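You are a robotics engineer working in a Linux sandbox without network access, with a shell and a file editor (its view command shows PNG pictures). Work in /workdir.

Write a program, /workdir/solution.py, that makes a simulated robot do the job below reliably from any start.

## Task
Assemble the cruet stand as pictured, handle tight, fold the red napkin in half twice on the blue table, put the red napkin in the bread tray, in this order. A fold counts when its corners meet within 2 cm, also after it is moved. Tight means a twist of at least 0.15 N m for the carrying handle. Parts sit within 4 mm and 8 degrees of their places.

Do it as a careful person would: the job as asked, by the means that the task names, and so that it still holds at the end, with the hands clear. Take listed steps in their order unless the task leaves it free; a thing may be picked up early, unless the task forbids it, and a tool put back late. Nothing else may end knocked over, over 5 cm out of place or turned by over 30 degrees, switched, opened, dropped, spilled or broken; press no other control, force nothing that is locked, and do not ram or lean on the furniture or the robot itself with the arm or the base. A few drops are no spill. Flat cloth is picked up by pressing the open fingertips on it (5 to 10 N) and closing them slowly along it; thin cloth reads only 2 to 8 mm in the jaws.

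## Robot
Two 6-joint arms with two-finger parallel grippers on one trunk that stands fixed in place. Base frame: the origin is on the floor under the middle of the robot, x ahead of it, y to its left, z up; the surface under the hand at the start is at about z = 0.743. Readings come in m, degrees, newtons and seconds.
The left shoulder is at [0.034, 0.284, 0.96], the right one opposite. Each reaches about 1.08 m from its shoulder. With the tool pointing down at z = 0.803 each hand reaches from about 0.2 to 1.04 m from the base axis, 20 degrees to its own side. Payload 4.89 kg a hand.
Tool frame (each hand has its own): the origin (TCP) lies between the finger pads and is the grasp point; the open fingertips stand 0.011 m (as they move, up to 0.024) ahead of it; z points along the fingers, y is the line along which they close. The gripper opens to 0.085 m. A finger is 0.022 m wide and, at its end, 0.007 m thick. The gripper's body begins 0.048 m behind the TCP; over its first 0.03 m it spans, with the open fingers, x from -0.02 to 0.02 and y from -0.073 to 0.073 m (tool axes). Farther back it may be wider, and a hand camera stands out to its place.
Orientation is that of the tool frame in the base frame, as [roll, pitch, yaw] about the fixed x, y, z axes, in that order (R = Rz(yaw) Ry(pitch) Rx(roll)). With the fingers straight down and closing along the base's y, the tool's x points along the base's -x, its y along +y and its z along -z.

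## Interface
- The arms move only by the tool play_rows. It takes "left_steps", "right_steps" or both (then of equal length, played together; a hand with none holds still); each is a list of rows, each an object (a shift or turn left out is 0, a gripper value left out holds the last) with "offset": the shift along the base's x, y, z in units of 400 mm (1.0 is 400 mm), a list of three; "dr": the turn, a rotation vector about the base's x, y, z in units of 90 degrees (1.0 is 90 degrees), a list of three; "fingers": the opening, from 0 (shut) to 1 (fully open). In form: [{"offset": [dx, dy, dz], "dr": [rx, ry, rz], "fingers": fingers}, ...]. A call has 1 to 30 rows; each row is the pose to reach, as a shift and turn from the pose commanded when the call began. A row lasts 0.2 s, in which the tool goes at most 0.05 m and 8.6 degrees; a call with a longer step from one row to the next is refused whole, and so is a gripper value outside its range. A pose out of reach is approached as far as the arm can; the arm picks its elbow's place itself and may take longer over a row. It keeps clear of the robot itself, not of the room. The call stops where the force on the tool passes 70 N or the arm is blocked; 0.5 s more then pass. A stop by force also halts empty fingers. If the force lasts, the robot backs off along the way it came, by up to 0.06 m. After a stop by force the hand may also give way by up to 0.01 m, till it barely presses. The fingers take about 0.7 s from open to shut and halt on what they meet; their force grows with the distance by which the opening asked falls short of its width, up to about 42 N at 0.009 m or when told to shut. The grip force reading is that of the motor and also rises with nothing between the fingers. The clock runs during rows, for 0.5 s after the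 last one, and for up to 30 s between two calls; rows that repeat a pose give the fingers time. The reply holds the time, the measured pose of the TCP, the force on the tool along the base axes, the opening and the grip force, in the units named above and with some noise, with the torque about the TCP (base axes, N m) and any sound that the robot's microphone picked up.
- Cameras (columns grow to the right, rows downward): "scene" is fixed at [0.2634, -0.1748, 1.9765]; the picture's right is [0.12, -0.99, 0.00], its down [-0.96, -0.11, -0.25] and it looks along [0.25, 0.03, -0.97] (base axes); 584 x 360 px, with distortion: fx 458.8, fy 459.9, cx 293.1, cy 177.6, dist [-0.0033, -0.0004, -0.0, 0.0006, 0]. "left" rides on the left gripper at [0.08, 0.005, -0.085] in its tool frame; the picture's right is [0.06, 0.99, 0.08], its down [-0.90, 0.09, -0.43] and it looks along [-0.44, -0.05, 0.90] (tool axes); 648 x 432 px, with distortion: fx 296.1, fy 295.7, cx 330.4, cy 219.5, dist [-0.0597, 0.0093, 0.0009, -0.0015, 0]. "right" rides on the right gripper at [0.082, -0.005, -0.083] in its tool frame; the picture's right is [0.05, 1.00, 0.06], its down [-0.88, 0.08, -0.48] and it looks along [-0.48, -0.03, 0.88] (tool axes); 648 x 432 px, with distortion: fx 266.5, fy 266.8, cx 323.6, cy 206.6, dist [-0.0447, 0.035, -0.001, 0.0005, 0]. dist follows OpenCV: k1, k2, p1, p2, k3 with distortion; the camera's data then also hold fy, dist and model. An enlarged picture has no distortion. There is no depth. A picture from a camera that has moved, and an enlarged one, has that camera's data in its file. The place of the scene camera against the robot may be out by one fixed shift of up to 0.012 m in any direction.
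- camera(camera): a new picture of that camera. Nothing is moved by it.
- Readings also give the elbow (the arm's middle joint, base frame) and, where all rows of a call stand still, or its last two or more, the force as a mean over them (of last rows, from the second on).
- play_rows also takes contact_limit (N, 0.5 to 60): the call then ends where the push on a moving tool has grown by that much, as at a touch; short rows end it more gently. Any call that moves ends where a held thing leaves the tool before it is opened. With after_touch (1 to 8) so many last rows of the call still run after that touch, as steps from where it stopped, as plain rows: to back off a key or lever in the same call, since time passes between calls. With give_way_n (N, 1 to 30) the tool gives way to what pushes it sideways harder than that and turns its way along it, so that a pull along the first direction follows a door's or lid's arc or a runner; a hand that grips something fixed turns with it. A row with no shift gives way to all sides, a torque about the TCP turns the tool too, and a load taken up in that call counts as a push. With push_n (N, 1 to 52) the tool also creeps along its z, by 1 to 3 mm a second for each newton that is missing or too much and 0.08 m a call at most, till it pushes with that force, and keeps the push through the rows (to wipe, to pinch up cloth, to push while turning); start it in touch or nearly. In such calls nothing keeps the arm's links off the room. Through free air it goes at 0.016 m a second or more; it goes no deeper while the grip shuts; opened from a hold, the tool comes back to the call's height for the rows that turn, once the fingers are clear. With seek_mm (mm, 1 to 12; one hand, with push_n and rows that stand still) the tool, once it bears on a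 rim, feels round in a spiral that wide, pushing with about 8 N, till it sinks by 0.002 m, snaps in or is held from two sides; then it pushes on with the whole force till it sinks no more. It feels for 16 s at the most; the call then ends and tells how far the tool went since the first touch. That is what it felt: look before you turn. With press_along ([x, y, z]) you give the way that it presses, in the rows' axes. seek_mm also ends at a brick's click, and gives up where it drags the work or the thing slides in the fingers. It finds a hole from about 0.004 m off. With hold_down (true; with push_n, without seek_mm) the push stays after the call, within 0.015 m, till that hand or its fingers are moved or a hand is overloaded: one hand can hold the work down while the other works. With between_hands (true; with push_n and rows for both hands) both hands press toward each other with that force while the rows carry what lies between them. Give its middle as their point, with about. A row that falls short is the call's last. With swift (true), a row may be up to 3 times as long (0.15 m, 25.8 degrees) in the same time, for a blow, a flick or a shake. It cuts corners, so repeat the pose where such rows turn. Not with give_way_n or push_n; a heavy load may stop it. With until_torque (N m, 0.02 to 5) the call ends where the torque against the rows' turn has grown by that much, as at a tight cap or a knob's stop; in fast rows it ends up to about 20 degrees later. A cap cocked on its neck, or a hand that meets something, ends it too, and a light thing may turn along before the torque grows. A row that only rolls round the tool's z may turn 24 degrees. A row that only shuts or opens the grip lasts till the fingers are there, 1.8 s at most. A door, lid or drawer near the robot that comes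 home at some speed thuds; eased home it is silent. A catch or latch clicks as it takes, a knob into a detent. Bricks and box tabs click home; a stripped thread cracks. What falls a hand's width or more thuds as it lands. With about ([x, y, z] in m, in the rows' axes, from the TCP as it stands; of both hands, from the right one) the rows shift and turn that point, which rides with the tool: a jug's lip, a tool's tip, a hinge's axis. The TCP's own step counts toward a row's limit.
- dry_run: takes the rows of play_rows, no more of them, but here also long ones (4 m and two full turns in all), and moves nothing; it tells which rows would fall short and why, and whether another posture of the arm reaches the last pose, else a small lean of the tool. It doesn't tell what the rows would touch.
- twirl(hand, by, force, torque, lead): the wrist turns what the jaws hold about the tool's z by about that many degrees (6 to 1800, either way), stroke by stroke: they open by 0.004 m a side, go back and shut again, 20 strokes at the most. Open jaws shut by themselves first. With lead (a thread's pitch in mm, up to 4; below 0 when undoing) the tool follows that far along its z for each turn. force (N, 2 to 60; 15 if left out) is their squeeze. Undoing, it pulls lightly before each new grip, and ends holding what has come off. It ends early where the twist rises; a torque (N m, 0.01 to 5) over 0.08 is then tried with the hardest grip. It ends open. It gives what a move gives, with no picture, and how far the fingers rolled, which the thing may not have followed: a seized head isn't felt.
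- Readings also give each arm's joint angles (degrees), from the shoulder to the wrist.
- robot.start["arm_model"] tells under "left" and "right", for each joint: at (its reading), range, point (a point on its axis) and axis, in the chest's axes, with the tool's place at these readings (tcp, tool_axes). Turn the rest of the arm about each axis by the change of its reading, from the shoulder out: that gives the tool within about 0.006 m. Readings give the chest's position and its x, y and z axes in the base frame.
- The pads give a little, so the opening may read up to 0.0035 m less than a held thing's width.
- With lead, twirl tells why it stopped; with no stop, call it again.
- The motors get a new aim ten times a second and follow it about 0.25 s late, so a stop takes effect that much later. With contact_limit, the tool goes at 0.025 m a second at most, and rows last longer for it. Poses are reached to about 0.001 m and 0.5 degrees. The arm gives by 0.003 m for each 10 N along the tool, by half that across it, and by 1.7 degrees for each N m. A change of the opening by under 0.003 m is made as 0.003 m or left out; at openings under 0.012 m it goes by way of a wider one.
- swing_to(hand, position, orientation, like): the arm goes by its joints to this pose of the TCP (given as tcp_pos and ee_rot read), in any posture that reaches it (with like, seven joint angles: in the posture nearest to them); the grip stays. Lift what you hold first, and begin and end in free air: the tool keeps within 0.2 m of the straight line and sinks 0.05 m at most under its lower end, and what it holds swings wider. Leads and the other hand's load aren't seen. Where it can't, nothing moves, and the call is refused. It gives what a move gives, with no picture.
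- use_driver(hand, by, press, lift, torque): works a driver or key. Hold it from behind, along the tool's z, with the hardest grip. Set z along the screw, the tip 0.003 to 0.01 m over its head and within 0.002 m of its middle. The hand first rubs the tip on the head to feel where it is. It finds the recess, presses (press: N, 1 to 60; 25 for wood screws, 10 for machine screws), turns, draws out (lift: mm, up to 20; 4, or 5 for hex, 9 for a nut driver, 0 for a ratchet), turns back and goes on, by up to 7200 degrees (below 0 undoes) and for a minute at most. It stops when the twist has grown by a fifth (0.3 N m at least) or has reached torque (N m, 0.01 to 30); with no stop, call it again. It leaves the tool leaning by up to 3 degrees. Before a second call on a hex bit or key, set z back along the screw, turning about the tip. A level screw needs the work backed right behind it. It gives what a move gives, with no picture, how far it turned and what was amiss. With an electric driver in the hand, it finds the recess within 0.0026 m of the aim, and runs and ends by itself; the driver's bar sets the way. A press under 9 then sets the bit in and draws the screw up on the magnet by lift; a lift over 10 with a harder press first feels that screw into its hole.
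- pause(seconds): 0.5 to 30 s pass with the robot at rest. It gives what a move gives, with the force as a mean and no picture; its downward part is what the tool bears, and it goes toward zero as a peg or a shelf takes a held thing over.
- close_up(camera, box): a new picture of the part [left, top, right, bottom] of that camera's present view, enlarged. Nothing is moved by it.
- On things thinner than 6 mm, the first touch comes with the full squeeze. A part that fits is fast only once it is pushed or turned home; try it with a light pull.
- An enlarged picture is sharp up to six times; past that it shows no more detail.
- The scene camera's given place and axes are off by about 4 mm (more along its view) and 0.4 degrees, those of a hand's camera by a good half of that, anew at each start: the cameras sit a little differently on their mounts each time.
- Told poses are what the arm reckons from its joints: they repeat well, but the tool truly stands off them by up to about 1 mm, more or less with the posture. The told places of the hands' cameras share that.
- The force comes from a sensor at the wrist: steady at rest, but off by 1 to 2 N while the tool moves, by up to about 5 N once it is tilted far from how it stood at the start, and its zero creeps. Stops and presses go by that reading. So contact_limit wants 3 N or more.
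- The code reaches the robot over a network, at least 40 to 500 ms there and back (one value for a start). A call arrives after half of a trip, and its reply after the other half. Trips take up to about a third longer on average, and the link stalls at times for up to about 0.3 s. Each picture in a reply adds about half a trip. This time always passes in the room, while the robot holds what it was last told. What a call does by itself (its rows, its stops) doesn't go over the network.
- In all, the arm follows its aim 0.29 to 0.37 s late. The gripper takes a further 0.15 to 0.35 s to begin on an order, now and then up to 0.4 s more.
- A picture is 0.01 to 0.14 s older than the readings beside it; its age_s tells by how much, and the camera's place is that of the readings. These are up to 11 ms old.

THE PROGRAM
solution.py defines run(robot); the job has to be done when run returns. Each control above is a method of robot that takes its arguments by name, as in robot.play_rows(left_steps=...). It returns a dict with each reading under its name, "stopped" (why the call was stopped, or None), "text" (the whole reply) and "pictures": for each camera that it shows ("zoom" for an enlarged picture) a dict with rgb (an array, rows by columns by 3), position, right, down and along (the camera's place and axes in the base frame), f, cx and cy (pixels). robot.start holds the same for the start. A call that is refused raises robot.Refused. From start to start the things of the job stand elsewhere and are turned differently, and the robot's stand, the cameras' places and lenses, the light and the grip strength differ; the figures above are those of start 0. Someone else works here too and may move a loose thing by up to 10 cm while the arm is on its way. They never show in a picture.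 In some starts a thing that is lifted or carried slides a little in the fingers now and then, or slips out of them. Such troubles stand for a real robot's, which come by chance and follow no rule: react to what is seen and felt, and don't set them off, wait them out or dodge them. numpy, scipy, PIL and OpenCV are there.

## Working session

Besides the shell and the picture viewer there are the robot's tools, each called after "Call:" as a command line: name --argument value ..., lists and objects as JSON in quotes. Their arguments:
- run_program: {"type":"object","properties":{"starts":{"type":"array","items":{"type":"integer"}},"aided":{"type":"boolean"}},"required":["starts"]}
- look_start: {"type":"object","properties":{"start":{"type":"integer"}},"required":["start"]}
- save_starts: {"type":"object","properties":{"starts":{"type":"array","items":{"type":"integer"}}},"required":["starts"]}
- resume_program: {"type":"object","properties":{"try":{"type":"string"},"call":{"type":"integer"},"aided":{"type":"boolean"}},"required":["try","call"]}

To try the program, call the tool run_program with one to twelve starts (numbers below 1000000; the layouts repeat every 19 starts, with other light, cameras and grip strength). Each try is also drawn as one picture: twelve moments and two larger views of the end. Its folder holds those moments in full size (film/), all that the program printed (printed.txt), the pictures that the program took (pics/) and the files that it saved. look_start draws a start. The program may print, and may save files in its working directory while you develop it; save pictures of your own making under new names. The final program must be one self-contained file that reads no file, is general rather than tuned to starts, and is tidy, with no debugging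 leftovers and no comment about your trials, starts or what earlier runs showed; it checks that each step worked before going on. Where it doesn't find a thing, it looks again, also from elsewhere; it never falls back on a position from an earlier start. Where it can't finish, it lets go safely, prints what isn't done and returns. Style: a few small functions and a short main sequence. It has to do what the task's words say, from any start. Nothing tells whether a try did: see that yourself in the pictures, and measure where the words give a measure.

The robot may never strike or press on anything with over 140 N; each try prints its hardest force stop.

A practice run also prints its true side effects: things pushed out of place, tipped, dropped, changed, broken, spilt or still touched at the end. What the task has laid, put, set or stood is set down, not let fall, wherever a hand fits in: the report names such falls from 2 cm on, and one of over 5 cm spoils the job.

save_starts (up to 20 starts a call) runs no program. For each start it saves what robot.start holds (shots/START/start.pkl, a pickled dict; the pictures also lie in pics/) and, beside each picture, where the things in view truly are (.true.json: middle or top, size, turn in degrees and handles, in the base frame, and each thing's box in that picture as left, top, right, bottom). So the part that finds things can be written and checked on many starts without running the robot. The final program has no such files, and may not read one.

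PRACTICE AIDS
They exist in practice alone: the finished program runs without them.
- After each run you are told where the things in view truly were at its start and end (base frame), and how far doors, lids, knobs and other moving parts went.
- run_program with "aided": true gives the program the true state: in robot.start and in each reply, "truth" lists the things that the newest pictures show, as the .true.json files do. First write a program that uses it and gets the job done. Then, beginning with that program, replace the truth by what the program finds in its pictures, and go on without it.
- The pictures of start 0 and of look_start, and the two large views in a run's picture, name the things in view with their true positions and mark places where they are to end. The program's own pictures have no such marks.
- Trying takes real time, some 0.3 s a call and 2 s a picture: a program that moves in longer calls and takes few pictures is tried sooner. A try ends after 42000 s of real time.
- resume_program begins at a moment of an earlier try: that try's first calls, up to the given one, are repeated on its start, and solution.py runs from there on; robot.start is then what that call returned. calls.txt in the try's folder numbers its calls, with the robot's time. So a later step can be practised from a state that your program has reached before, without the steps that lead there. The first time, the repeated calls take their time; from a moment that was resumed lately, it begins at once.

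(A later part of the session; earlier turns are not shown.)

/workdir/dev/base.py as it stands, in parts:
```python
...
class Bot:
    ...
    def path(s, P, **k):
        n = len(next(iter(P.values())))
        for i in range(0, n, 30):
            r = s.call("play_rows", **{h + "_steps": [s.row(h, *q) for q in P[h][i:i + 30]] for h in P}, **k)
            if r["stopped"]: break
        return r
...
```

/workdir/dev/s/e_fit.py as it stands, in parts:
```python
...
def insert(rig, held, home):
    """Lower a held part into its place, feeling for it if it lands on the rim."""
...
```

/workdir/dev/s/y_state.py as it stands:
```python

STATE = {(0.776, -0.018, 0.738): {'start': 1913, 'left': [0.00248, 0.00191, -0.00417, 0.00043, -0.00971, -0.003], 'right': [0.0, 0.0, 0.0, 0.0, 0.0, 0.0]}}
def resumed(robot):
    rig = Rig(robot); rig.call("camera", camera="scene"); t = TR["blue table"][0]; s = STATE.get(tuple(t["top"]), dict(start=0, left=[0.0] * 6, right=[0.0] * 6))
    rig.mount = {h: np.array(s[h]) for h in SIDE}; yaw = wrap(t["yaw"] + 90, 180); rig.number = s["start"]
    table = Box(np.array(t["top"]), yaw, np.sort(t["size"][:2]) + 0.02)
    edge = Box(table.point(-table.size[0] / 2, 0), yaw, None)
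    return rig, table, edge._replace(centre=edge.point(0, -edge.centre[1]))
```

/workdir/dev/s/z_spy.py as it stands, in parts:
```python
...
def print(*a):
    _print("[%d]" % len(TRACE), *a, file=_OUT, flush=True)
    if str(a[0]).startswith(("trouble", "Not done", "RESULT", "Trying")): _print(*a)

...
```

```bash
cd /workdir; cat dev/s/e_fit.py
```

```text
# ---------------------------------------------------------------- assembling the kit

def hand_points(width):
    """Points on the outside of the hand, its camera and the wrist, in the tool frame."""
    def plate(x, y, z):
        xs, ys = (np.linspace(*ends, int(np.ptp(ends) / 0.012) + 2) for ends in (x, y))
        return np.stack(np.meshgrid(xs, np.r_[ys, -ys], z), -1).reshape(-1, 3)

    half = width / 2
    return np.vstack([plate((-0.011, 0.011), (half, half + 0.008), [0.024, 0.005]),
                      plate((-0.014, 0.014), (half, half + 0.017), [-0.014]),
                      plate((-0.02, 0.02), (half, half + 0.03), [-0.03]),
                      plate((-0.02, 0.02), (0, 0.068), [-0.05]),
                      plate((0.04, 0.115), (0, 0.03), [-0.062]),
                      *(ring(-back * UP, 0.04 + 0.02 * (back > 0.2), 16)
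                        for back in np.arange(0.078, 0.3, 0.02))])


def placed(pose, points):
    return pose.pos + points @ pose.rot.T


def raised(pose, by, width=None):
    return Pose(pose.pos + by * UP, pose.rot, width)


def room(kit, pose, points, part):
    """The room round the hand at a pose, counted up to 15 mm; less where it was blocked before."""
    if not (within_reach(HAND, pose) and within_reach(HAND, raised(pose, 0.06))):
        return -1
    blocked = sum(span(pose.pos - other.pos) < 0.02 and np.sum(pose.rot * other.rot) > 2.8
                  for other in kit.blocked)
    over_table = placed(pose, points[points[:, 2] < -0.04])[:, 2].min() - kit.z - 0.005
    return min(kit.clearance(placed(pose, points), part), over_table, 0.015) - 0.03 * blocked


def holds(rig, width):
    return abs(rig.width(HAND) + 0.001 - width) < 0.005


def take(kit, part, pose, width):
    """Come down on a part and grip it; gives the part as it lies in the tool frame."""
    rig = kit.rig
    rise(rig, HAND, kit.z + 0.2)
    rig.go(HAND, Pose(at_height(pose.pos, kit.z + 0.2), pose.rot, width + 0.014))
    if not (rig.go(HAND, raised(pose, 0.05)) and rig.go(HAND, pose, contact_limit=5)):
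        kit.blocked.append(pose)
        raise Failed(f"the way to the {part.name} is blocked")
    now = rig.pose(HAND)
    rig.grip([HAND], width + 0.006, width + 0.001, width - 0.004, 0)
    if not holds(rig, width):
        release(rig, max(width, rig.width(HAND)), 0.05)
        raise Failed(f"the {part.name} is not in the fingers")
    foot, axis = (part.foot - now.pos) @ now.rot, part.axis @ now.rot
    foot[1] = -axis[1] * part.shape.levels[-1] / 2
    return part._replace(foot=foot, axis=axis)


def release(rig, width, lift):
    rig.grip([HAND], rig.width(HAND) + 0.003, width + 0.012)
    rig.shift(HAND, lift * UP, step=0.015)


def free_pose(kit, part, held, lean):
    """The pose, at this lean, that puts the held part on the table with the most room round it."""
    points = hand_points(kit.rig.width(HAND) + 0.02)
    spine = held.foot + np.linspace(0, held.shape.levels[-1], 9)[:, None] * held.axis
    height = kit.z + span(tool(0, lean) @ held.axis) * held.shape.radii.max()
    spots, ways = kit.grid[::8, ::8].reshape(-1, 1, 3), []
    for yaw in range(-150, 151, 15):
        rot = tool(yaw, lean)
        ground = spots + (spine - held.foot) @ rot.T * [1, 1, 0]
        free = np.min([kit.napkin.outside(ground) + 0.01, -kit.table.outside(ground) - 0.05,
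                       (ground - kit.napkin.centre)[..., 1]], (0, 2))
        free = np.minimum(free, kit.clearance(ground, part)) - 0.02 * (rot @ held.axis)[1]
        for i in np.argsort(-free)[:12]:
            pose = Pose(at_height(spots[i, 0], height) - rot @ held.foot, rot)
            ways.append((free[i] + 3 * room(kit, pose, points, part) - 1e-5 * abs(yaw), pose))
    return max(ways, key=lambda way: way[0])[1]


def set_aside(kit, part, held, lean, origin):
    """Set the held part down on a free spot, or else where it was; gives its waist's place."""
    rig, width, high = kit.rig, kit.rig.width(HAND), kit.z + 0.25
    rise(rig, HAND, high)
    for pose in free_pose(kit, part, held, lean), origin, origin:
        arrived = rig.go(HAND, pose._replace(pos=at_height(pose.pos, high)), step=0.025)
        arrived = arrived and rig.go(HAND, raised(pose, 0.04), step=0.025)
        require(holds(rig, width), f"the {part.name} slipped out of the fingers")
        if arrived:
            rig.go(HAND, raised(pose, -0.008), contact_limit=4, step=0.003)
            release(rig, max(width, part.shape.width), 0.06)
            return placed(pose, waist_of(held))
        print("RESULT not arrived", pose.pos, rig.pose(HAND).pos)  # DEV
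        kit.blocked.append(pose)
    raise Failed(f"the {part.name} cannot be set down")


def ways_across(kit, part):
    """Ways to grip a fallen part across: a score, the pose, the width, the lean to leave it at."""
    shape, tilt = part.shape, min(np.degrees(np.arccos(part.axis[2])), 90)
    yaws = [heading(part.axis)] if span(part.axis) else range(0, 180, 30)
    grips = [(shape.waist, lean) for lean in range(-75, 50, 10)]
    grips += [(shape.neck, lean) for lean in range(-45, 50, 10)]
    for (along, lean), yaw, side in product(grips, yaws, (1, -1)):
        rot = tool(yaw + 90 + 90 * side, lean)
        width = 2 * np.interp(along + np.array([-0.008, 0.008]), shape.levels, shape.radii).max()
        tips = part.foot + along * part.axis + 0.008 * rot[:, 2]
        tips[2] = max(tips[2], kit.z + 0.003 + 0.011 * span(rot[:, 2]))
        pose, points = tips_at(tips, rot), hand_points(width + 0.014)
        score = room(kit, pose, points, part) - 0.03 * abs(along - shape.waist)
        yield score - 1e-4 * abs(lean), pose, width, lean
        turned = lean - side * tilt
        heights = (points - (part.foot - pose.pos) @ rot) @ tool(0, turned)[2]
        if score > 0 and heights.min() + shape.width * (part.axis[2] < 0) > 0.002:
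            yield score + 0.012 - 1e-5 * abs(turned), pose, width, turned


def ways_by_ends(kit, part):
    """Likewise, the ways to grip a short part by its two ends."""
    length = part.shape.levels[-1]
    for quarter, aside in product((90, -90), (0, -0.005, 0.005)):
        rot = tool(heading(part.axis) + quarter)
        pose = tips_at(part.foot + length / 2 * part.axis + aside * rot[:, 0] - 0.005 * UP, rot)
        if length < 0.065 and span(part.axis):
            score = room(kit, pose, hand_points(length + 0.016), part) - 0.5 * abs(aside)
            yield min(score, score / 5), pose, length + 0.002, 0


def stand_up(kit, part):
    """Turn a fallen part a quarter toward upright, or if it is hemmed in, lay it in the open."""
    ways = *ways_across(kit, part), *ways_by_ends(kit, part)
    _, pose, width, lean = max(ways, key=lambda way: way[0])
    print("stand_up", part.name, _, width, np.degrees(np.arcsin(-pose.rot[2, 0])), lean)  # DEV
    return set_aside(kit, part, take(kit, part, pose, width), lean, pose)


def locate(kit, name):
    """A fresh look at a loose part, which is stood up if it has fallen."""
    known = [part for part in kit.loose if part.name == name]
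    require(known, f"the {name} is not found")
    part = max(known, key=lambda part: part.axis[2])
    spot = waist_of(part)
    for _ in range(5):
        share, seen = kit.examine(spot, [kind_of(name)])
        require(share > 0.58 and seen.name == name, f"the {name} is no longer where it was")
        kit.loose, part = [seen if other is part else other for other in kit.loose], seen
        if part.axis[2] == 1:
            return part
        spot = stand_up(kit, part)
    raise Failed(f"the {name} does not stay upright")


def plan_grasp(kit, part, home):
    """Poses to take a standing part and to leave it at its home, with the most room."""
    points = hand_points(part.shape.width + 0.014)
    behind = points[points[:, 2] < 0.02]
    best, yaws = (-np.inf,), np.arange(-170, 180, 10)
    for lean in (0,) if part.name == "handle" else (0, 12, 24, -12):
        takes, leaves = ([tips_at(foot + part.shape.tips * UP, tool(yaw, lean)) for yaw in yaws]
                         for foot in (part.foot, home))
        first = np.array([room(kit, pose, points, part) for pose in takes])[:, None]
        second = np.array([room(kit, pose, behind, part) for pose in leaves])
        score = (first + second + np.minimum(first, second) - 2e-4 * abs(lean)
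                 - 1e-5 * (abs(yaws - yaws[:, None]) + 0.3 * abs(yaws)))
        i, j = np.unravel_index(score.argmax(), score.shape)
        if score[i, j] > best[0]:
            best = score[i, j], takes[i], leaves[j]
            note = (part.name, lean, yaws[i], yaws[j], first[i], second[j])  # DEV
    print(note)  # DEV
    return best[1:]


def carry(kit, part, start, end):
    """Bring a held part from one pose to another, clear of the things between them."""
    between, _ = blend(HAND, start, end)
    load = (ring(part.foot, part.shape.radii.max()) - start.pos) @ start.rot
    points = np.r_[hand_points(part.shape.width), load]
    way = np.vstack([placed(pose._replace(pos=at_height(pose.pos, 0)), points)
                     for pose in map(between, np.linspace(0, 1, 25))])
    for z in max(start.pos[2] + 0.04, end.pos[2]) + np.arange(0, 0.2, 0.01):
        if kit.clearance(way + z * UP, part) > 0.01:
            break
    print("carry", z - start.pos[2])  # DEV
    kit.rig.go(HAND, *(Pose(at_height(p.pos, z), p.rot) for p in (start, end)), step=0.025)
    require(holds(kit.rig, part.shape.width), f"the {part.name} slipped out of the fingers")
    return kit.rig.go(HAND, end)


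def push(rig, force, rows=8, **options):
    rig.call("play_rows", **{HAND + "_steps": [{}] * rows}, push_n=force, press_along=[0, 0, -1],
             **options)


def insert(rig, held, home):
    """Lower a held part into its place, feeling for it if it lands on the rim."""
    def short():
        return placed(rig.pose(HAND), held.foot) - home

    depth = held.shape.entry - held.shape.home
    for height in (depth + 0.004, -0.001):
        rig.shift(HAND, height * UP - short(), contact_limit=5, step=0.004)
    print("short", short(), rig.state["left_contact_force"])  # DEV
    if short()[2] > depth / 2:
        push(rig, 10, 5, seek_mm=5)
        print("seek", short(), rig.state["left_contact_force"], rig.state["stopped"])  # DEV
    if short()[2] < depth - 0.003:
        push(rig, 6)
    print("pushed", short(), rig.state["left_contact_force"], rig.heard)  # DEV
    return "snap" in rig.heard or -0.007 < short()[2] < depth - 0.003


def screw_tight(rig, width):
    """Turn the handle in long strokes, bearing down so that the stand stays put."""
    for _ in range(9):
        start = rig.pose(HAND)
        joint = posture(HAND, start)[0]
        rows = [{"dr": [0, 0, -angle / 90]} for angle in range(0, 300, 10) if joint + angle < 150]
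        reply = rig.call("play_rows", **{HAND + "_steps": rows or [{}]},
                         push_n=18, until_torque=TIGHT)
        print("stroke", posture(HAND, rig.pose(HAND))[0] - joint, reply["left_moment"], reply["stopped"])  # DEV
        if "torque" in str(reply["stopped"]) and posture(HAND, rig.pose(HAND))[0] < joint + 35:
            return True
        rig.grip([HAND], width + 0.014)
        rig.go(HAND, Pose(start.pos, turn("z", joint + 150) @ start.rot))
        rig.grip([HAND], width + 0.003, 0)
        require(holds(rig, width), "the handle is not in the fingers")
    return False


def seated(kit, name, home):
    """The part, if a look from above shows it in its place."""
    kind = kind_of(name)
    view = look_down(kit.rig, HAND, at_height(home, kit.z + 0.09), 0.24, 0.04)
    share, part = kit.standing(view, kind, home, 0.006)
    if kind == "handle" and share <= 0.58:
        flat_top = home + part.shape.levels[-1] * UP, 0.6 * part.shape.radius
        centre, share = fit_circle(view, *flat_top, 0.004)
        part = part._replace(foot=at_height(centre, home[2]))
    print("seated", name, part.name, share, part.foot - home)  # DEV
    right = part.name == name and part.axis[2] == 1 and span(part.foot - home) < 0.004
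    return part if share > 0.58 and right else None


def put_home(kit, part, home):
    """Take a part, put it in its place and let go; if it won't go there, set it aside."""
    rig, shape = kit.rig, part.shape
    start, end = plan_grasp(kit, part, home)
    held, rig.heard = take(kit, part, start, shape.width), ""
    if not (carry(kit, part, start, raised(end, shape.entry - shape.home + 0.02))
            and insert(rig, held, home)
            and (part.name != "handle" or screw_tight(rig, shape.width))):
        set_aside(kit, part, held, np.degrees(np.arcsin(-start.rot[2, 0])), start)
        raise Failed(f"the {part.name} does not go home")
    release(rig, shape.width, shape.levels[-1] - shape.tips + 0.025)
    kit.loose = [other for other in kit.loose if other is not part]


def fit_part(kit, name):
    """Put a part in the stand and see that it sits there."""
    if kit.rig.attempt or kit.stand is None:
        kit.survey()
    shape = kit.shape(kind_of(name))
    home = kit.place(name, shape.home)
    put_home(kit, kit.rig.attempt and seated(kit, name, home) or locate(kit, name), home)
    kit.measure_stand(kit.stand)
    require(seated(kit, name, kit.place(name, shape.home)), f"the {name} is not in its place")
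    kit.fitted.append((name, shape))


def press_cork(rig, top):
    """Press on a cork with the shut fingertips; tells whether it is felt at its full depth."""
    poses = [tips_at(top + 0.01 * UP, tool(heading(top - SHOULDER[HAND]), lean), 0)
             for lean in (0, 12, 24)]
    pose = max(poses, key=lambda pose: within_reach(HAND, raised(pose, 0.05)))
    require(rig.go(HAND, raised(pose, 0.05, 0)) and rig.go(HAND, pose, contact_limit=8),
            "the way to the cork is blocked")
    push(rig, 8, 5)
    if rig.tips(HAND)[2] > top[2] - 0.006:
        push(rig, 10 if "snap" in rig.heard else 52, 12)
    proud = rig.tips(HAND)[2] - top[2]
    print("cork", proud, rig.heard)  # DEV
    rig.go(HAND, raised(pose, 0.05), step=0.01)
    return -0.005 < proud < (0.005 if "snap" in rig.heard else 0.002)


def fit_cork(kit, socket):
    """Put a cork in a cruet, unless it has one, and press it home."""
    if kit.rig.attempt:
        kit.survey()
    shape, kit.rig.heard = kit.shape("cork"), ""
    home = kit.place(socket, shape.home)
    cruet = seated(kit, socket, kit.place(socket, kit.shape("cruet").home))
    if cruet:
        home = at_height(cruet.foot, home[2])
        put_home(kit, locate(kit, "cork"), home)
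    rise(kit.rig, HAND, kit.z + 0.2)
    require(press_cork(kit.rig, home + shape.levels[-1] * UP), f"the {socket} is not corked")
    kit.fitted.append((socket, shape))


def assemble(rig, table, napkin):
    """Fit all parts; gives the stand's outline."""
    kit = Kit(rig, table, napkin)
    for name in ORDER[:-2]:
        persist(rig, 6, fit_part, kit, name)
    for name in NAMES["cruet"]:
        persist(rig, 6, fit_cork, kit, name)
    park(rig, HAND)
    return kit.stand
```

```bash
cd /workdir; cat dev/s/a_core.py dev/s/x_main.py; cat dev/s/x_cork.py
```

```text
"""Assemble the cruet stand, fold the napkin twice and lay it in the bread tray."""
from collections import namedtuple
from contextlib import suppress
from copy import copy
from itertools import product

import cv2
import numpy as np
from scipy import ndimage
from scipy.optimize import least_squares
from scipy.spatial.transform import Rotation

UP = np.array([0.0, 0.0, 1.0])
SIDE = {"left": 1, "right": -1}
SHOULDER = {hand: np.array([0.06, 0.42 * side, 0.96]) for hand, side in SIDE.items()}
OPEN = 0.085
Pose = namedtuple("Pose", "pos rot width", defaults=[None])


class Failed(Exception):
    """A step did not work."""


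# ---------------------------------------------------------------- geometry

def turn(axis, degrees):
    return Rotation.from_euler(axis, degrees, degrees=True).as_matrix()


def heading(vector):
    return np.degrees(np.arctan2(vector[1], vector[0]))


def towards(degrees):
    """Level unit vectors of these headings."""
    angle = np.radians(degrees)
    return np.stack([np.cos(angle), np.sin(angle), 0 * angle], -1)


def level(vector):
    return towards(heading(vector))


def span(vector):
    """Level length."""
    return np.linalg.norm(np.asarray(vector)[..., :2], axis=-1)


def wrap(degrees, period=360):
    return (degrees + period / 2) % period - period / 2


def at_height(point, z):
    return np.array([point[0], point[1], z])


def tool(yaw, lean=0.0):
    """Fingers down, the camera opposite to yaw, the wrist leaning to the camera's side."""
    return turn("z", yaw) @ turn("y", 180 - lean)


def tip_lead(width):
    """How far the fingertips stand ahead of the TCP."""
    return np.interp(width, [0, 0.02, 0.04, 0.06, 0.075, OPEN],
                     [0.024, 0.0238, 0.0222, 0.0187, 0.0148, 0.011])


def tips_at(point, rot, width=None):
    return Pose(point - tip_lead(width or 0) * rot[:, 2], rot, width)


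def posture(hand, pose):
    """At a pose: the last joint's angle, how much more the arm could stretch, the wrist's bend."""
    wrist = pose.pos - 0.243 * pose.rot[:, 2] - SHOULDER[hand]
    swing = np.degrees(np.arcsin(min(1, 0.133 / span(wrist))))
    across = towards(heading(wrist) + SIDE[hand] * swing + 90)
    link = np.cross(pose.rot[:, 2], across)
    bend = np.linalg.norm(link)
    arm = wrist - (wrist @ across) * across - 0.1 * link / bend
    return wrap(90 - heading(across @ pose.rot)), 0.815 - np.linalg.norm(arm), bend


def within_reach(hand, pose, margin=0.004):
    angle, slack, bend = posture(hand, pose)
    return abs(angle) < 168 and slack > margin and bend > 0.55


def drawn_in(hand, pose):
    """A pose on the way, drawn toward the shoulder if it lies beyond the arm's reach."""
    lack = max(0.002 - posture(hand, pose)[1], 0)
    return pose._replace(pos=pose.pos + 1.1 * lack * level(SHOULDER[hand] - pose.pos))


def blend(hand, start, end):
    """Poses between two, rolling the way that the wrist allows, and the angle turned."""
    axis = np.cross(start.rot[:, 2], end.rot[:, 2])
    tilt = np.arctan2(np.linalg.norm(axis), start.rot[:, 2] @ end.rot[:, 2])
    axis *= tilt / max(np.linalg.norm(axis), 1e-9)

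    def tilted(share):
        return Rotation.from_rotvec(share * axis).as_matrix() @ start.rot

    joint = posture(hand, end)[0] - posture(hand, start)[0]
    roll = joint + wrap(heading(end.rot[:, 0] @ tilted(1)) - joint)

    def between(share):
        return drawn_in(hand, Pose(start.pos + share * (end.pos - start.pos),
                                   tilted(share) @ turn("z", share * roll), end.width))

    return between, np.hypot(np.degrees(tilt), roll)


# ---------------------------------------------------------------- robot

class View:
    """A hand camera's picture, with a correction for how the camera sits on the hand."""

    def __init__(self, picture, rot, mount):
        self.picture, self.rot = picture, rot
        self.eye = picture["position"] + rot @ mount[:3]
        axes = np.array([picture[name] for name in ("right", "down", "along")])
        self.axes = Rotation.from_rotvec(rot @ mount[3:]).apply(axes)

    def pixels(self, points):
        lens = self.picture
        x, y, depth = np.moveaxis((points - self.eye) @ self.axes.T, -1, 0)
        x, y = np.clip([x, y] / np.maximum(depth, 1e-3), -2, 2)
        k1, k2, p1, p2, k3 = lens.get("dist", np.zeros(5))
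        r = np.minimum(x * x + y * y, 3)
        gain = 1 + r * (k1 + r * (k2 + r * k3)) + 2 * p1 * y + 2 * p2 * x
        return (lens["cx"] + lens["f"] * (x * gain + p2 * r),
                lens["cy"] + lens.get("fy", lens["f"]) * (y * gain + p1 * r))

    def colours(self, points):
        """Colours seen at a 2-D array of points; NaN outside the picture."""
        columns, rows = np.float32(self.pixels(points))
        return cv2.remap(np.float32(self.picture["rgb"]), columns, rows, cv2.INTER_LINEAR,
                         borderValue=(np.nan,) * 3)


class Rig:
    """The robot with its latest readings."""

    def __init__(self, robot):
        self.robot = robot
        self.state, self.heard, self.attempt = dict(robot.start), "", 0
        self.mount = {hand: np.zeros(6) for hand in SIDE}
        self.first = {hand: (self.look(hand), self.pose(hand)) for hand in SIDE}

    def call(self, name, **arguments):
        reply = getattr(self.robot, name)(**arguments)
        self.state.update(reply)
        self.heard += str(reply.get("heard", ""))
        return reply

    def pose(self, hand):
        return Pose(np.array(self.state[hand + "_tcp_pos"]),
                    turn("xyz", self.state[hand + "_ee_rot"]))

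    def tips(self, hand):
        """Where the fingertips are when they are shut."""
        pose = self.pose(hand)
        return pose.pos + tip_lead(0) * pose.rot[:, 2]

    def width(self, hand):
        return self.state[hand + "_gripper_width"]

    def eye(self, hand):
        """The camera's place in the tool frame."""
        view, pose = self.first[hand]
        return (view.eye - pose.pos) @ pose.rot

    def look(self, hand, point=None, radius=None):
        """A picture from a hand, enlarged round a point if one is given."""
        if point is None:
            picture = self.call("camera", camera=hand)["pictures"][hand]
        else:
            (view, then), now = self.first[hand], self.pose(hand)
            point = then.pos + then.rot @ now.rot.T @ (point - now.pos)
            columns, rows = view.pixels(point + radius * np.r_[view.axes, -view.axes])
            height, width = view.picture["rgb"].shape[:2]
            box = np.clip([columns.min(), rows.min(), columns.max(), rows.max()],
                          0, [width, height] * 2).astype(int)
            picture = self.call("close_up", camera=hand, box=box.tolist())["pictures"]["zoom"]
        return View(picture, self.pose(hand).rot, self.mount[hand])

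    def row(self, hand, pose):
        now = self.pose(hand)
        row = {"offset": ((pose.pos - now.pos) / 0.4).tolist(),
               "dr": (Rotation.from_matrix(pose.rot @ now.rot.T).as_rotvec() * 2 / np.pi).tolist()}
        if pose.width is not None:
            row["fingers"] = float(np.clip(pose.width / OPEN, 0, 1))
        return row

    def move(self, paths, step=0.04, **options):
        """Lead the hands together through their lists of poses; tells whether they arrived."""
        rows = [{hand: self.pose(hand) for hand in paths}]
        for goals in zip(*paths.values()):
            legs, count = {}, 1
            for hand, goal in zip(paths, goals):
                legs[hand], angle = blend(hand, rows[-1][hand], goal)
                length = np.linalg.norm(goal.pos - rows[-1][hand].pos)
                count = max(count, int(np.ceil(max(length / step, angle / 7.2))))
            rows += [{hand: legs[hand]((i + 1) / count) for hand in paths} for i in range(count)]
        return all(self.play(rows[i:i + 30], options) for i in range(1, len(rows), 30))

    def play(self, rows, options, tolerance=0.004):
        """Play rows of poses, and the last one once more if the hands end beside it."""
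        steps = {hand + "_steps": [self.row(hand, row[hand]) for row in rows] for hand in rows[0]}
        if self.call("play_rows", **steps, **options)["stopped"]:
            return False
        misses = [self.row(hand, goal) for hand, goal in rows[-1].items()]
        miss = max(np.linalg.norm([m["offset"], m["dr"]], axis=1) @ [0.4, 0.2] for m in misses)
        if tolerance < 0.008 and tolerance < miss < 0.018:
            return self.play(rows[-1:], options, 0.008)
        return miss < tolerance

    def go(self, hand, *poses, **options):
        return self.move({hand: poses}, **options)

    def shift(self, hand, offset, **options):
        now = self.pose(hand)
        return self.go(hand, Pose(now.pos + offset, now.rot), **options)

    def grip(self, hands, *widths, **options):
        rows = [{"fingers": float(np.clip(width / OPEN, 0, 1))} for width in widths]
        return self.call("play_rows", **{hand + "_steps": rows for hand in hands}, **options)


def camera_over(rig, hand, eye, yaw, lean):
    """The pose that puts a hand's camera at a place, turned round if the reach asks for it."""
    rots = [tool(yaw + more, lean) for more in sorted(range(-180, 180, 20), key=abs)]
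    for pose in (Pose(eye - rot @ rig.eye(hand), rot) for rot in rots):
        if within_reach(hand, pose, 0.015):
            return pose
    raise Failed("a view is out of reach")


# ---------------------------------------------------------------- the job

def run(robot):
    rig = Rig(robot)
    to_do = ["assembling the cruet stand", "folding the napkin", "laying it in the bread tray"]
    try:
        table, napkin = persist(rig, 3, find_table, rig)
        stand = assemble(rig, table, napkin)
        to_do.pop(0)
        edge = persist(rig, 3, front_edge, rig, table)
        strip = persist(rig, 4, fold_once, rig, edge, napkin, stand)
        square = persist(rig, 4, fold_again, rig, edge, strip)
        square = persist(rig, 3, turn_to_edge, rig, edge, square)
        to_do.pop(0)
        tray = persist(rig, 4, lay_in_tray, rig, table, edge, square, stand)
        require(lies_in_tray(rig, tray), "the napkin does not lie folded in the tray")
    except (Failed, robot.Refused) as trouble:
        print(f"Not done: {', '.join(to_do)} ({trouble})")
    for hand in SIDE:
        with suppress(robot.Refused):
            park(rig, hand)


def run(robot):
    rig, table, edge = resumed(robot)
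    n = TR["red napkin"][0]; C = np.array(n["own_corners"])
    kit = Kit(rig, table, Box(C.mean(0), heading(C[3] - C[0]), np.array([NAPKIN] * 2)))
    s = TR["cruet stand"][0]; kit.scale = max(s["size"][:2]) / 0.16
    kit.stand = Box(at_height(s["centre"], kit.z + STAND_TOP * kit.scale), wrap(s["yaw"] + 90, 180), STAND_SIZE * kit.scale)
    for name in ORDER[:5]:
        kit.sockets[name] = tuple(kit.stand.local(np.array(TR["carrying handle" if name == "handle" else name][0]["centre"]))[:2])
        kit.fitted.append((name, kit.shape(name.split()[-1])))
    kit.fitted.append(("oil cruet", kit.shape("cork")))
    kit.survey()
    persist(rig, 6, fit_cork, kit, "vinegar cruet")
```

```bash
cd /workdir; cat dev/s/d_kit.py; cat runs/069_start1930/out.txt | cut -c1-200 | head -60; ls runs/069_start1930
```

```text
# ---------------------------------------------------------------- finding the kit

# In mm at the kit's nominal size: a part's radius by height, the rim that shows from above and
# its height, where the fingertips end on it and its width there, two places to hold it when it
# lies, and the heights of its foot over the table where it enters its place and where it is home.
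Shape = namedtuple("Shape", "levels radii radius rim tips width waist neck entry home")
SHAPES = {
    "cruet": Shape((0, 54, 66.5, 78, 92, 96), (22.2, 23.5, 20, 10, 10, 11.9),
                   6.85, 96, 77, 23.8, 42, 88, 26, 12),
    "handle": Shape((0, 4, 20, 98, 104, 122, 128), (12.2, 12.2, 4.7, 4.7, 13.2, 13.2, 6.5),
                    13.3, 118, 96, 26.2, 112, 56, 38, 29),
    "pot": Shape((0, 42, 49, 53), (16, 16.5, 13.5, 7), 16.5, 40, 26, 33, 30, 16, 26, 12),
    "cork": Shape((0, 10, 11, 23), (6, 6.6, 10.3, 10.3), 10.3, 22, 14, 20.6, 17, 22, 108, 96),
}
SLANTED_CORK = (0.5, 3, 11, 13, 23.5, 26, 27.5), (2.5, 6, 6.6, 10.3, 10.3, 7.5, 3)
STAND_SIZE, STAND_TOP = np.array([0.132, 0.160]), 0.026
SOCKETS = {"cruet": (0.0317, 0.0437, 0.0242), "pot": (-0.0369, 0.0437, 0.0172)}
NAMES = {"cruet": ("oil cruet", "vinegar cruet"), "pot": ("salt pot", "paprika pot")}
ORDER = ("handle", *NAMES["cruet"], *NAMES["pot"], "cork", "cork")
RED_LIMIT = {"cruet": 0.05, "pot": 0.4}
HAND = "left"
TIGHT = 0.22
Part = namedtuple("Part", "name shape foot axis", defaults=[UP])


def redness(view, points):
    colours = log_colour(view, points[None])[0]
    return np.mean(np.nan_to_num(colours[:, 0] - colours[:, 1]))


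def name_of(kind, view, points):
    return NAMES[kind][int(redness(view, points) > RED_LIMIT[kind])] if kind in NAMES else kind


def kind_of(name):
    return name.split()[-1]


def waist_of(part):
    return part.foot + part.shape.waist * part.axis


def gap_to(part, points):
    """How far points lie outside a part."""
    levels, radii = part.shape.levels, np.maximum.accumulate(part.shape.radii[::-1])[::-1]
    along = (points - part.foot) @ part.axis
    aside = np.linalg.norm(np.cross(points - part.foot, part.axis), axis=-1)
    return np.max([aside - np.interp(along, levels, radii), along - levels[-1], -along], 0)


def silhouette(levels, radii):
    """Points round a lying part, closer together where it is thicker."""
    corners = np.c_[np.r_[levels, levels[::-1], levels[0]], np.r_[-radii, radii[::-1], -radii[0]]]
    thickness = abs(corners[1:, 1]) + abs(corners[:-1, 1])
    run = np.r_[0, np.cumsum(thickness * span(np.diff(corners, axis=0)))]
    marks = np.linspace(0, run[-1], 64, endpoint=False)
    return np.stack([np.interp(marks, run, values) for values in (*corners.T, 0 * run)], -1)


class Kit:
    """What is known of the stand and its parts."""

    def __init__(self, rig, table, napkin):
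        self.rig, self.table, self.napkin = rig, table, napkin
        self.z = table.centre[2]
        self.corner = Box(table.point(*table.size * [-0.5, 0.5]), table.yaw, None)
        self.grid = Box(self.corner.point(0.25, -0.28, 0.012), table.yaw, (0.7, 0.8)).grid()
        self.stand = self.scale = self.leaflet = self.before = None
        self.sockets, self.loose, self.fitted, self.blocked = {"handle": (0, 0)}, [], [], []

    def shape(self, kind):
        return Shape(*(self.scale / 1000 * np.array(sizes) for sizes in SHAPES[kind]))

    def place(self, socket, height):
        """The point of a part's place at a height over the table."""
        return at_height(self.stand.point(*self.sockets[socket][:2]), self.z + height)

    def parts(self):
        return self.loose + [Part(socket, shape, self.place(socket, shape.home))
                             for socket, shape in self.fitted]

    def changed(self, views):
        """Where all views show other colours than in the first survey."""
        maps = np.array([log_colour(view, self.grid) for view in views])
        self.before = maps if self.before is None else self.before
        change = maps - self.before
        change = abs(change - np.nanmedian(change, (1, 2), keepdims=True)).max(-1)
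        return ndimage.uniform_filter(np.nan_to_num(np.fmin.reduce(change)), 3) > 0.17

    def survey(self):
        """Look over the table's left half and find the leaflet, the stand and the loose parts."""
        shift = 0.01 * (self.rig.attempt // 2)
        spots = ((0.08, 0.36), (0.08, 0.17), (0.08, 0), (0.3, 0), (0.3, 0.15), (0.28, 0.33))
        views = [look_down(self.rig, HAND, self.corner.point(ahead + shift, -right - shift), 0.35)
                 for ahead, right in spots]
        grid, covered = self.grid, cover_all(views, self.grid)
        ahead, left, _ = np.moveaxis(self.corner.local(grid), -1, 0)
        open_rows = covered[:, abs(left[0] + 0.26) < 0.16].mean(1) < 0.85
        self.leaflet = ahead[open_rows & (ahead[:, 0] < 0.52), 0].max()
        self.napkin = find_box(covered, span(grid - self.napkin.centre) < 0.12, grid,
                               [self.napkin.size], self.napkin.yaw + np.arange(-12, 13, 3))
        bare = (self.napkin.outside(grid) > 0.008) & (self.table.outside(grid) < 0)
        sizes = np.outer([self.scale] if self.scale else [0.95, 1.02, 1.09], STAND_SIZE)
        self.measure_stand(find_box(covered, bare & (ahead < self.leaflet) & (left > -0.5), grid,
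                                    sizes, range(-90, 90, 6)))
        bare &= self.stand.outside(grid) > 0.004
        bare &= left > self.corner.local(self.napkin.centre)[1]
        things = np.where(bare, covered & ~ndimage.grey_opening(covered, 33), self.changed(views))
        self.list_parts(things & (ahead > 0) & (ahead < self.leaflet + 0.03), bare)

    def list_parts(self, things, bare):
        """Look closely at the marked spots, first on the bare table, till all parts are found."""
        depth, fits = CELL * ndimage.distance_transform_edt(things), []
        self.loose, sure, missing = [], [], ORDER[len(self.fitted):]
        while len(sure) < len(missing) and len(fits) < 14:
            for part in sure + self.parts()[len(self.loose):]:
                for height in np.linspace(0, part.shape.levels[-1], 12):
                    near = span(self.grid - part.foot - height * part.axis)
                    depth[near < part.shape.radii.max() + 0.006] = 0
            if depth.max() < 0.005:
                break
            spot = self.grid.reshape(-1, 3)[np.argmax(depth + bare * (depth >= 0.005))]
            depth[span(self.grid - spot) < 0.02] = 0
            with suppress(Failed):
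                fits.append(self.examine(spot, sorted(set(map(kind_of, missing)))))
            self.loose, sure, wanted = [], [], list(missing)
            for share, part in sorted(fits, key=lambda fit: -fit[0]):
                apart = all(gap_to(other, waist_of(part)) > 0.004 for other in self.parts())
                if share > 0.58 and part.name in wanted and apart:
                    wanted.remove(part.name)
                    self.loose.append(part)
                    sure += [part] * int(share > 0.74)
        print([(p.name, p.foot, p.axis.round(2)) for p in self.loose], self.stand)  # DEV

    def measure_stand(self, rough):
        """Fit the stand's outline from above; reads its sockets' colours the first time."""
        top = at_height(rough.centre, self.z + STAND_TOP * (self.scale or 1))
        view = look_down(self.rig, HAND, top, 0.3, 0.13)
        stand, share = fit_box(view, rough._replace(centre=top), 0.018, 0.0004)
        scale = stand.size[0] / STAND_SIZE[0]
        if self.stand is None and share > 0.6 and abs(scale - 1) < 0.13:
            self.scale, self.stand = scale, self.read_sockets(view, stand, scale)
        require(self.stand and share > 0.4 and abs(scale - self.scale) < 0.02,
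                "the cruet stand is not found")
        self.stand = stand._replace(yaw=self.stand.yaw + wrap(stand.yaw - self.stand.yaw, 180))

    def read_sockets(self, view, stand, scale):
        """Turn the stand's frame to its large sockets, and note which colour is where."""
        def rims(kind):
            ahead, left, radius = scale * np.array(SOCKETS[kind])
            return [(ahead, side * left, radius) for side in (1, -1)]

        stand = max(stand, stand._replace(yaw=stand.yaw + 180), key=lambda box: sum(
            fit_circle(view, box.point(*rim[:2]), rim[2], 0.002)[1]
            for kind in SOCKETS for rim in rims(kind)))
        for kind, names in NAMES.items():
            self.sockets.update(zip(names, sorted(rims(kind), key=lambda rim: redness(
                view, ring(stand.point(*rim[:2], -0.015), 0.006)))))
        return stand

    def standing(self, view, kind, spot, reach):
        """How surely a view from above shows this kind of part on end near a spot, and the part."""
        shape = self.shape(kind)
        centre, share = fit_circle(view, spot + shape.rim * UP, shape.radius, reach)
        top = log_colour(view, ring(centre, np.linspace(0, 0.005, 9)[:, None, None])).max(-1)
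        body = ring(centre, 0.67 * shape.radii.max())
        if kind == "cruet":
            lip = ring(centre, 1.35 * shape.radius)[None]
            share *= np.median(log_colour(view, lip).max(-1)) - np.median(top) > 0.2
        elif kind == "pot":
            share *= 1.1 * (np.median(top) - np.quantile(top, 0.03) > 0.3)
        share *= np.median(cover(view, body[None])) > 0.2
        if kind == "cork" and fit_circle(view, centre, shape.radii[0], 0.002)[1] > 0.65:
            return share - 0.1, Part(kind, shape, centre, -UP)
        return share - 0.1, Part(name_of(kind, view, body), shape, at_height(centre, spot[2]))

    def lying(self, signal, view, kind, spot):
        """How surely a view from above shows this kind of part on its side, and the part."""
        shape, fits = self.shape(kind), []
        view = without_glints(view) if kind == "handle" else view
        levels, radii = np.array(SLANTED_CORK) * self.scale / 1000 if kind == "cork" else shape[:2]
        for along in np.arange(shape.waist, 0, -0.048 * self.scale):
            point, yaw, share = fit_outline(signal, view, spot + radii.max() * UP,
                                            silhouette(levels - along, radii),
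                                            radii.max() + 0.011, 0.002, range(0, 360, 4))
            axis = turn("z", yaw) @ turn("y", 75 if kind == "cork" else 89.5) @ UP
            fits.append((share + 2 * levels[-1] - 0.13, point - along * axis, axis))
        share, foot, axis = max(fits, key=lambda fit: fit[0])
        body, waist = (ring(foot + at * shape.waist * axis, 0.6 * radii.max()) for at in (0.5, 1))
        share *= kind in NAMES or redness(view, waist) < 0.65
        return share, Part(name_of(kind, view, body), shape, foot, axis)

    def examine(self, spot, kinds):
        """How surely a look from above shows one of these kinds of part at a spot, and the part."""
        spot = at_height(spot, self.stand.centre[2] if self.stand.outside(spot) < 0 else self.z)
        view = look_down(self.rig, HAND, spot + 0.05 * UP, 0.27, 0.05)
        fits = [self.standing(view, kind, spot, 0.018) for kind in kinds]
        if max(share for share, _ in fits) < 0.75:
            view = self.rig.look(HAND, spot, 0.13)
            on_napkin = self.napkin.outside(spot) < 0.03
            signals = [looks, past_checks(view, self.napkin)] if on_napkin else [looks]
            fits += [self.lying(signal, view, kind, spot) for signal in signals for kind in kinds]
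        print("examine", spot, max(fits, key=lambda fit: fit[0])[1].name, [int(100 * f[0]) for f in fits])  # DEV
        return max(fits, key=lambda fit: fit[0] + 5 * fit[1].shape.radii.max())

    def clearance(self, points, without=None):
        """How far these points stay from what stands on and beside the table."""
        height = points[..., 2] - self.z
        ahead, left, _ = np.moveaxis(self.corner.local(points), -1, 0)
        past = ahead - self.leaflet
        gaps = [np.maximum(self.stand.outside(points), height - STAND_TOP * self.scale),
                np.maximum(-past, 0.5 * height - 0.86 * past - 0.01),
                np.maximum(0.04 - left, height - 0.06), np.maximum(0.08 - left, height - 0.14)]
        gaps += [gap_to(part, points) for part in self.parts() if part is not without]
        return np.min(gaps, 0).min(-1)
[20] examine [0.6323 0.5123 0.745 ] cork [35, 86]
[20] [('cork', array([0.6225, 0.5015, 0.7508]), array([0.65, 0.72, 0.26]))] Box(centre=array([0.7184, 0.4246, 0.7707]), yaw=-0.18295191342637906, size=array([0.1295, 0.157 ]))
[22] seated vinegar cruet vinegar cruet 0.9 [0.0013 0.0006 0.    ]
[25] examine [0.6333 0.5136 0.745 ] cork [48, 84]
[25] stand_up cork 0.012394569869048949 0.020342500000000003 5.000000000000002 -70.0
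[29] Trying again: the way to the cork is blocked
[46] examine [0.6342 0.5144 0.745 ] cork [37, 86]
[46] [('cork', array([0.6224, 0.5015, 0.7508]), array([0.65, 0.72, 0.26]))] Box(centre=array([0.7182, 0.4248, 0.7707]), yaw=-0.15465931988855175, size=array([0.1295, 0.157 ]))
[48] seated vinegar cruet vinegar cruet 0.9 [0.0016 0.0003 0.    ]
[51] examine [0.6332 0.5136 0.745 ] cork [40, 83]
[51] stand_up cork 0.01179376492197512 0.020342500000000003 -35.0 40.0
[55] Trying again: the way to the cork is blocked
[72] examine [0.6342 0.5144 0.745 ] cork [46, 86]
[72] [('cork', array([0.6225, 0.5017, 0.7508]), array([0.64, 0.72, 0.26]))] Box(centre=array([0.7184, 0.4246, 0.7707]), yaw=-0.15927861071091343, size=array([0.1294, 0.1568]))
[74] seated vinegar cruet vinegar cruet 0.9 [0.0017 0.0006 0.    ]
[77] examine [0.6333 0.5138 0.745 ] cork [40, 84]
[77] stand_up cork 0.011935475099000753 0.020342500000000003 34.99999999999998 -40.0
[81] Trying again: the way to the cork is blocked
[98] examine [0.6342 0.5144 0.745 ] cork [40, 86]
[98] [('cork', array([0.6227, 0.5016, 0.7508]), array([0.64, 0.72, 0.26]))] Box(centre=array([0.7182, 0.4245, 0.7707]), yaw=-0.21043792546900875, size=array([0.1294, 0.1568]))
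[100] seated vinegar cruet vinegar cruet 0.9 [0.0015 0.0008 0.    ]
[103] examine [0.6334 0.5137 0.745 ] cork [31, 84]
[103] stand_up cork 0.0027740133529190886 0.024712500000000005 7.016709298534876e-15 0
[117] examine [0.5566 0.4507 0.745 ] cork [25, 84]
[117] stand_up cork 0.0268 0.020342500000000003 -54.99999999999998 20.0
[130] examine [0.5648 0.4648 0.745 ] cork [90]
[130] ('cork', 0, -20, -20, array([0.015]), 0.015)
[134] carry 0.15665000000000007
[138] short [-0.0002  0.0004  0.0036] [-0.2, 0.6, 0.6]
[139] pushed [-0.0003  0.0003  0.0035] [0.0, 1.0, 6.2] 
[146] cork 0.002091740090239602 snap
calls.txt
film
film.png
log2.pkl
out.txt
pics
printed.txt
solution.py
```

```bash
cd /workdir; python - <<'E'
import sys; sys.path.insert(0,'dev')
from ed import *
import inspect; print(inspect.getsource(sub))
E
sed -i 's/if score > 0 and heights.min()/if score > 0.002 and heights.min()/' dev/s/e_fit.py; grep -n "score > 0" dev/s/e_fit.py; cat dev/s/x_drop.py dev/s/x_drop2.py; cat dev/mk.sh dev/final.sh
```

```text
def sub(f,a,b):
    f='/workdir/dev/s/'+f; s=open(f).read(); assert s.count(a)==1,(f,a,s.count(a)); open(f,'w').write(s.replace(a,b))

117:        if score > 0.002 and heights.min() + shape.width * (part.axis[2] < 0) > 0.002:


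def run(robot):
    """Practice only: lay parts on their sides first, so that standing them up gets tried."""
    rig = Rig(robot); rng = np.random.default_rng(int(robot.start["left_tcp_pos"][0] * 1e4))
    try:
        table, napkin = find_table(rig)
        kit = Kit(rig, table, napkin); kit.survey()
        for name in ("handle", NAMES["cruet"][rng.integers(2)], NAMES["pot"][rng.integers(2)], "cork"):
            try:
                part = locate(kit, name); start, _ = plan_grasp(kit, part, part.foot); lo = start.pos - part.foot - 0.02 * UP
                take(kit, part, start, part.shape.width)
                way = heading(kit.corner.point(0.15, -0.2) - part.foot) + rng.uniform(-40, 40)
                R = turn("z", way) @ turn("y", 20 if name == "handle" else 55) @ turn("z", -way)
                rig.go(HAND, raised(start, 0.035), Pose(start.pos - lo + R @ lo + 0.04 * UP, R @ start.rot), contact_limit=15)
                rig.grip([HAND], 0.07); rig.shift(HAND, 0.1 * UP)
            except Failed as trouble:
                print("drop", trouble)
        print("RESULT dropped at call", len(TRACE))
        kit.survey()
        for name in ORDER[:-2]:
            persist(rig, 6, fit_part, kit, name)
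        for name in NAMES["cruet"]:
            persist(rig, 6, fit_cork, kit, name)
        park(rig, HAND)
    except Failed as trouble:
        print("Not done:", trouble)


def run(robot):
    """Practice only: lay parts on the napkin first, so that finding them there gets tried."""
    rig = Rig(robot); rng = np.random.default_rng(int(robot.start["left_tcp_pos"][0] * 1e4))
    try:
        table, napkin = find_table(rig)
        kit = Kit(rig, table, napkin); kit.survey()
        rng.random(); first = ("handle", *NAMES["cruet"], *NAMES["pot"], "handle")[rng.integers(6)]
        for name, ahead in ((first, -0.02), ("cork", -0.11)):
            try:
                part = locate(kit, name); start, _ = plan_grasp(kit, part, part.foot); lo = start.pos - part.foot - 0.02 * UP
                take(kit, part, start, part.shape.width); kit.loose = [p for p in kit.loose if p is not part]
                goal = at_height(kit.napkin.point(ahead, rng.uniform(0.10, 0.15)), kit.z); d = goal - part.foot
                way = rng.uniform(-130, -50) if name != "cork" else rng.uniform(-180, 180)
                R = turn("z", way) @ turn("y", 20 if name == "handle" else 55) @ turn("z", -way)
                rig.go(HAND, raised(start, 0.16), Pose(start.pos + d + 0.16 * UP, start.rot), Pose(start.pos + d + 0.05 * UP, start.rot))
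                rig.go(HAND, Pose(start.pos + d - lo + R @ lo + 0.03 * UP, R @ start.rot), contact_limit=15)
                rig.grip([HAND], 0.07); rig.shift(HAND, 0.1 * UP)
            except Failed as trouble:
                print("drop", trouble)
        print("RESULT dropped", first, "at call", len(TRACE))
        kit.survey()
        for name in ORDER[:-2]:
            persist(rig, 6, fit_part, kit, name)
        for name in NAMES["cruet"]:
            persist(rig, 6, fit_cork, kit, name)
        park(rig, HAND)
    except Failed as trouble:
        print("Not done:", trouble)
cd /workdir; cat dev/s/[a-w]_*.py dev/s/${1:-x_main}.py dev/s/y_state.py dev/s/z_spy.py > solution.py; python dev/lint.py solution.py | grep -v "undefined show\|undefined TR\| in top"
cd /workdir; cat dev/s/[a-w]_*.py dev/s/x_main.py | grep -v "# DEV" > solution.py; python dev/lint.py solution.py; awk 'length > 100 {print FILENAME": "FNR": "$0}' solution.py
```

```bash
cd /workdir; sh dev/mk.sh x_drop
```

```text
unused: ['assemble', 'front_edge', 'fold_once', 'fold_again', 'turn_to_edge', 'lay_in_tray', 'lies_in_tray', 'resumed'] lines 1361
```

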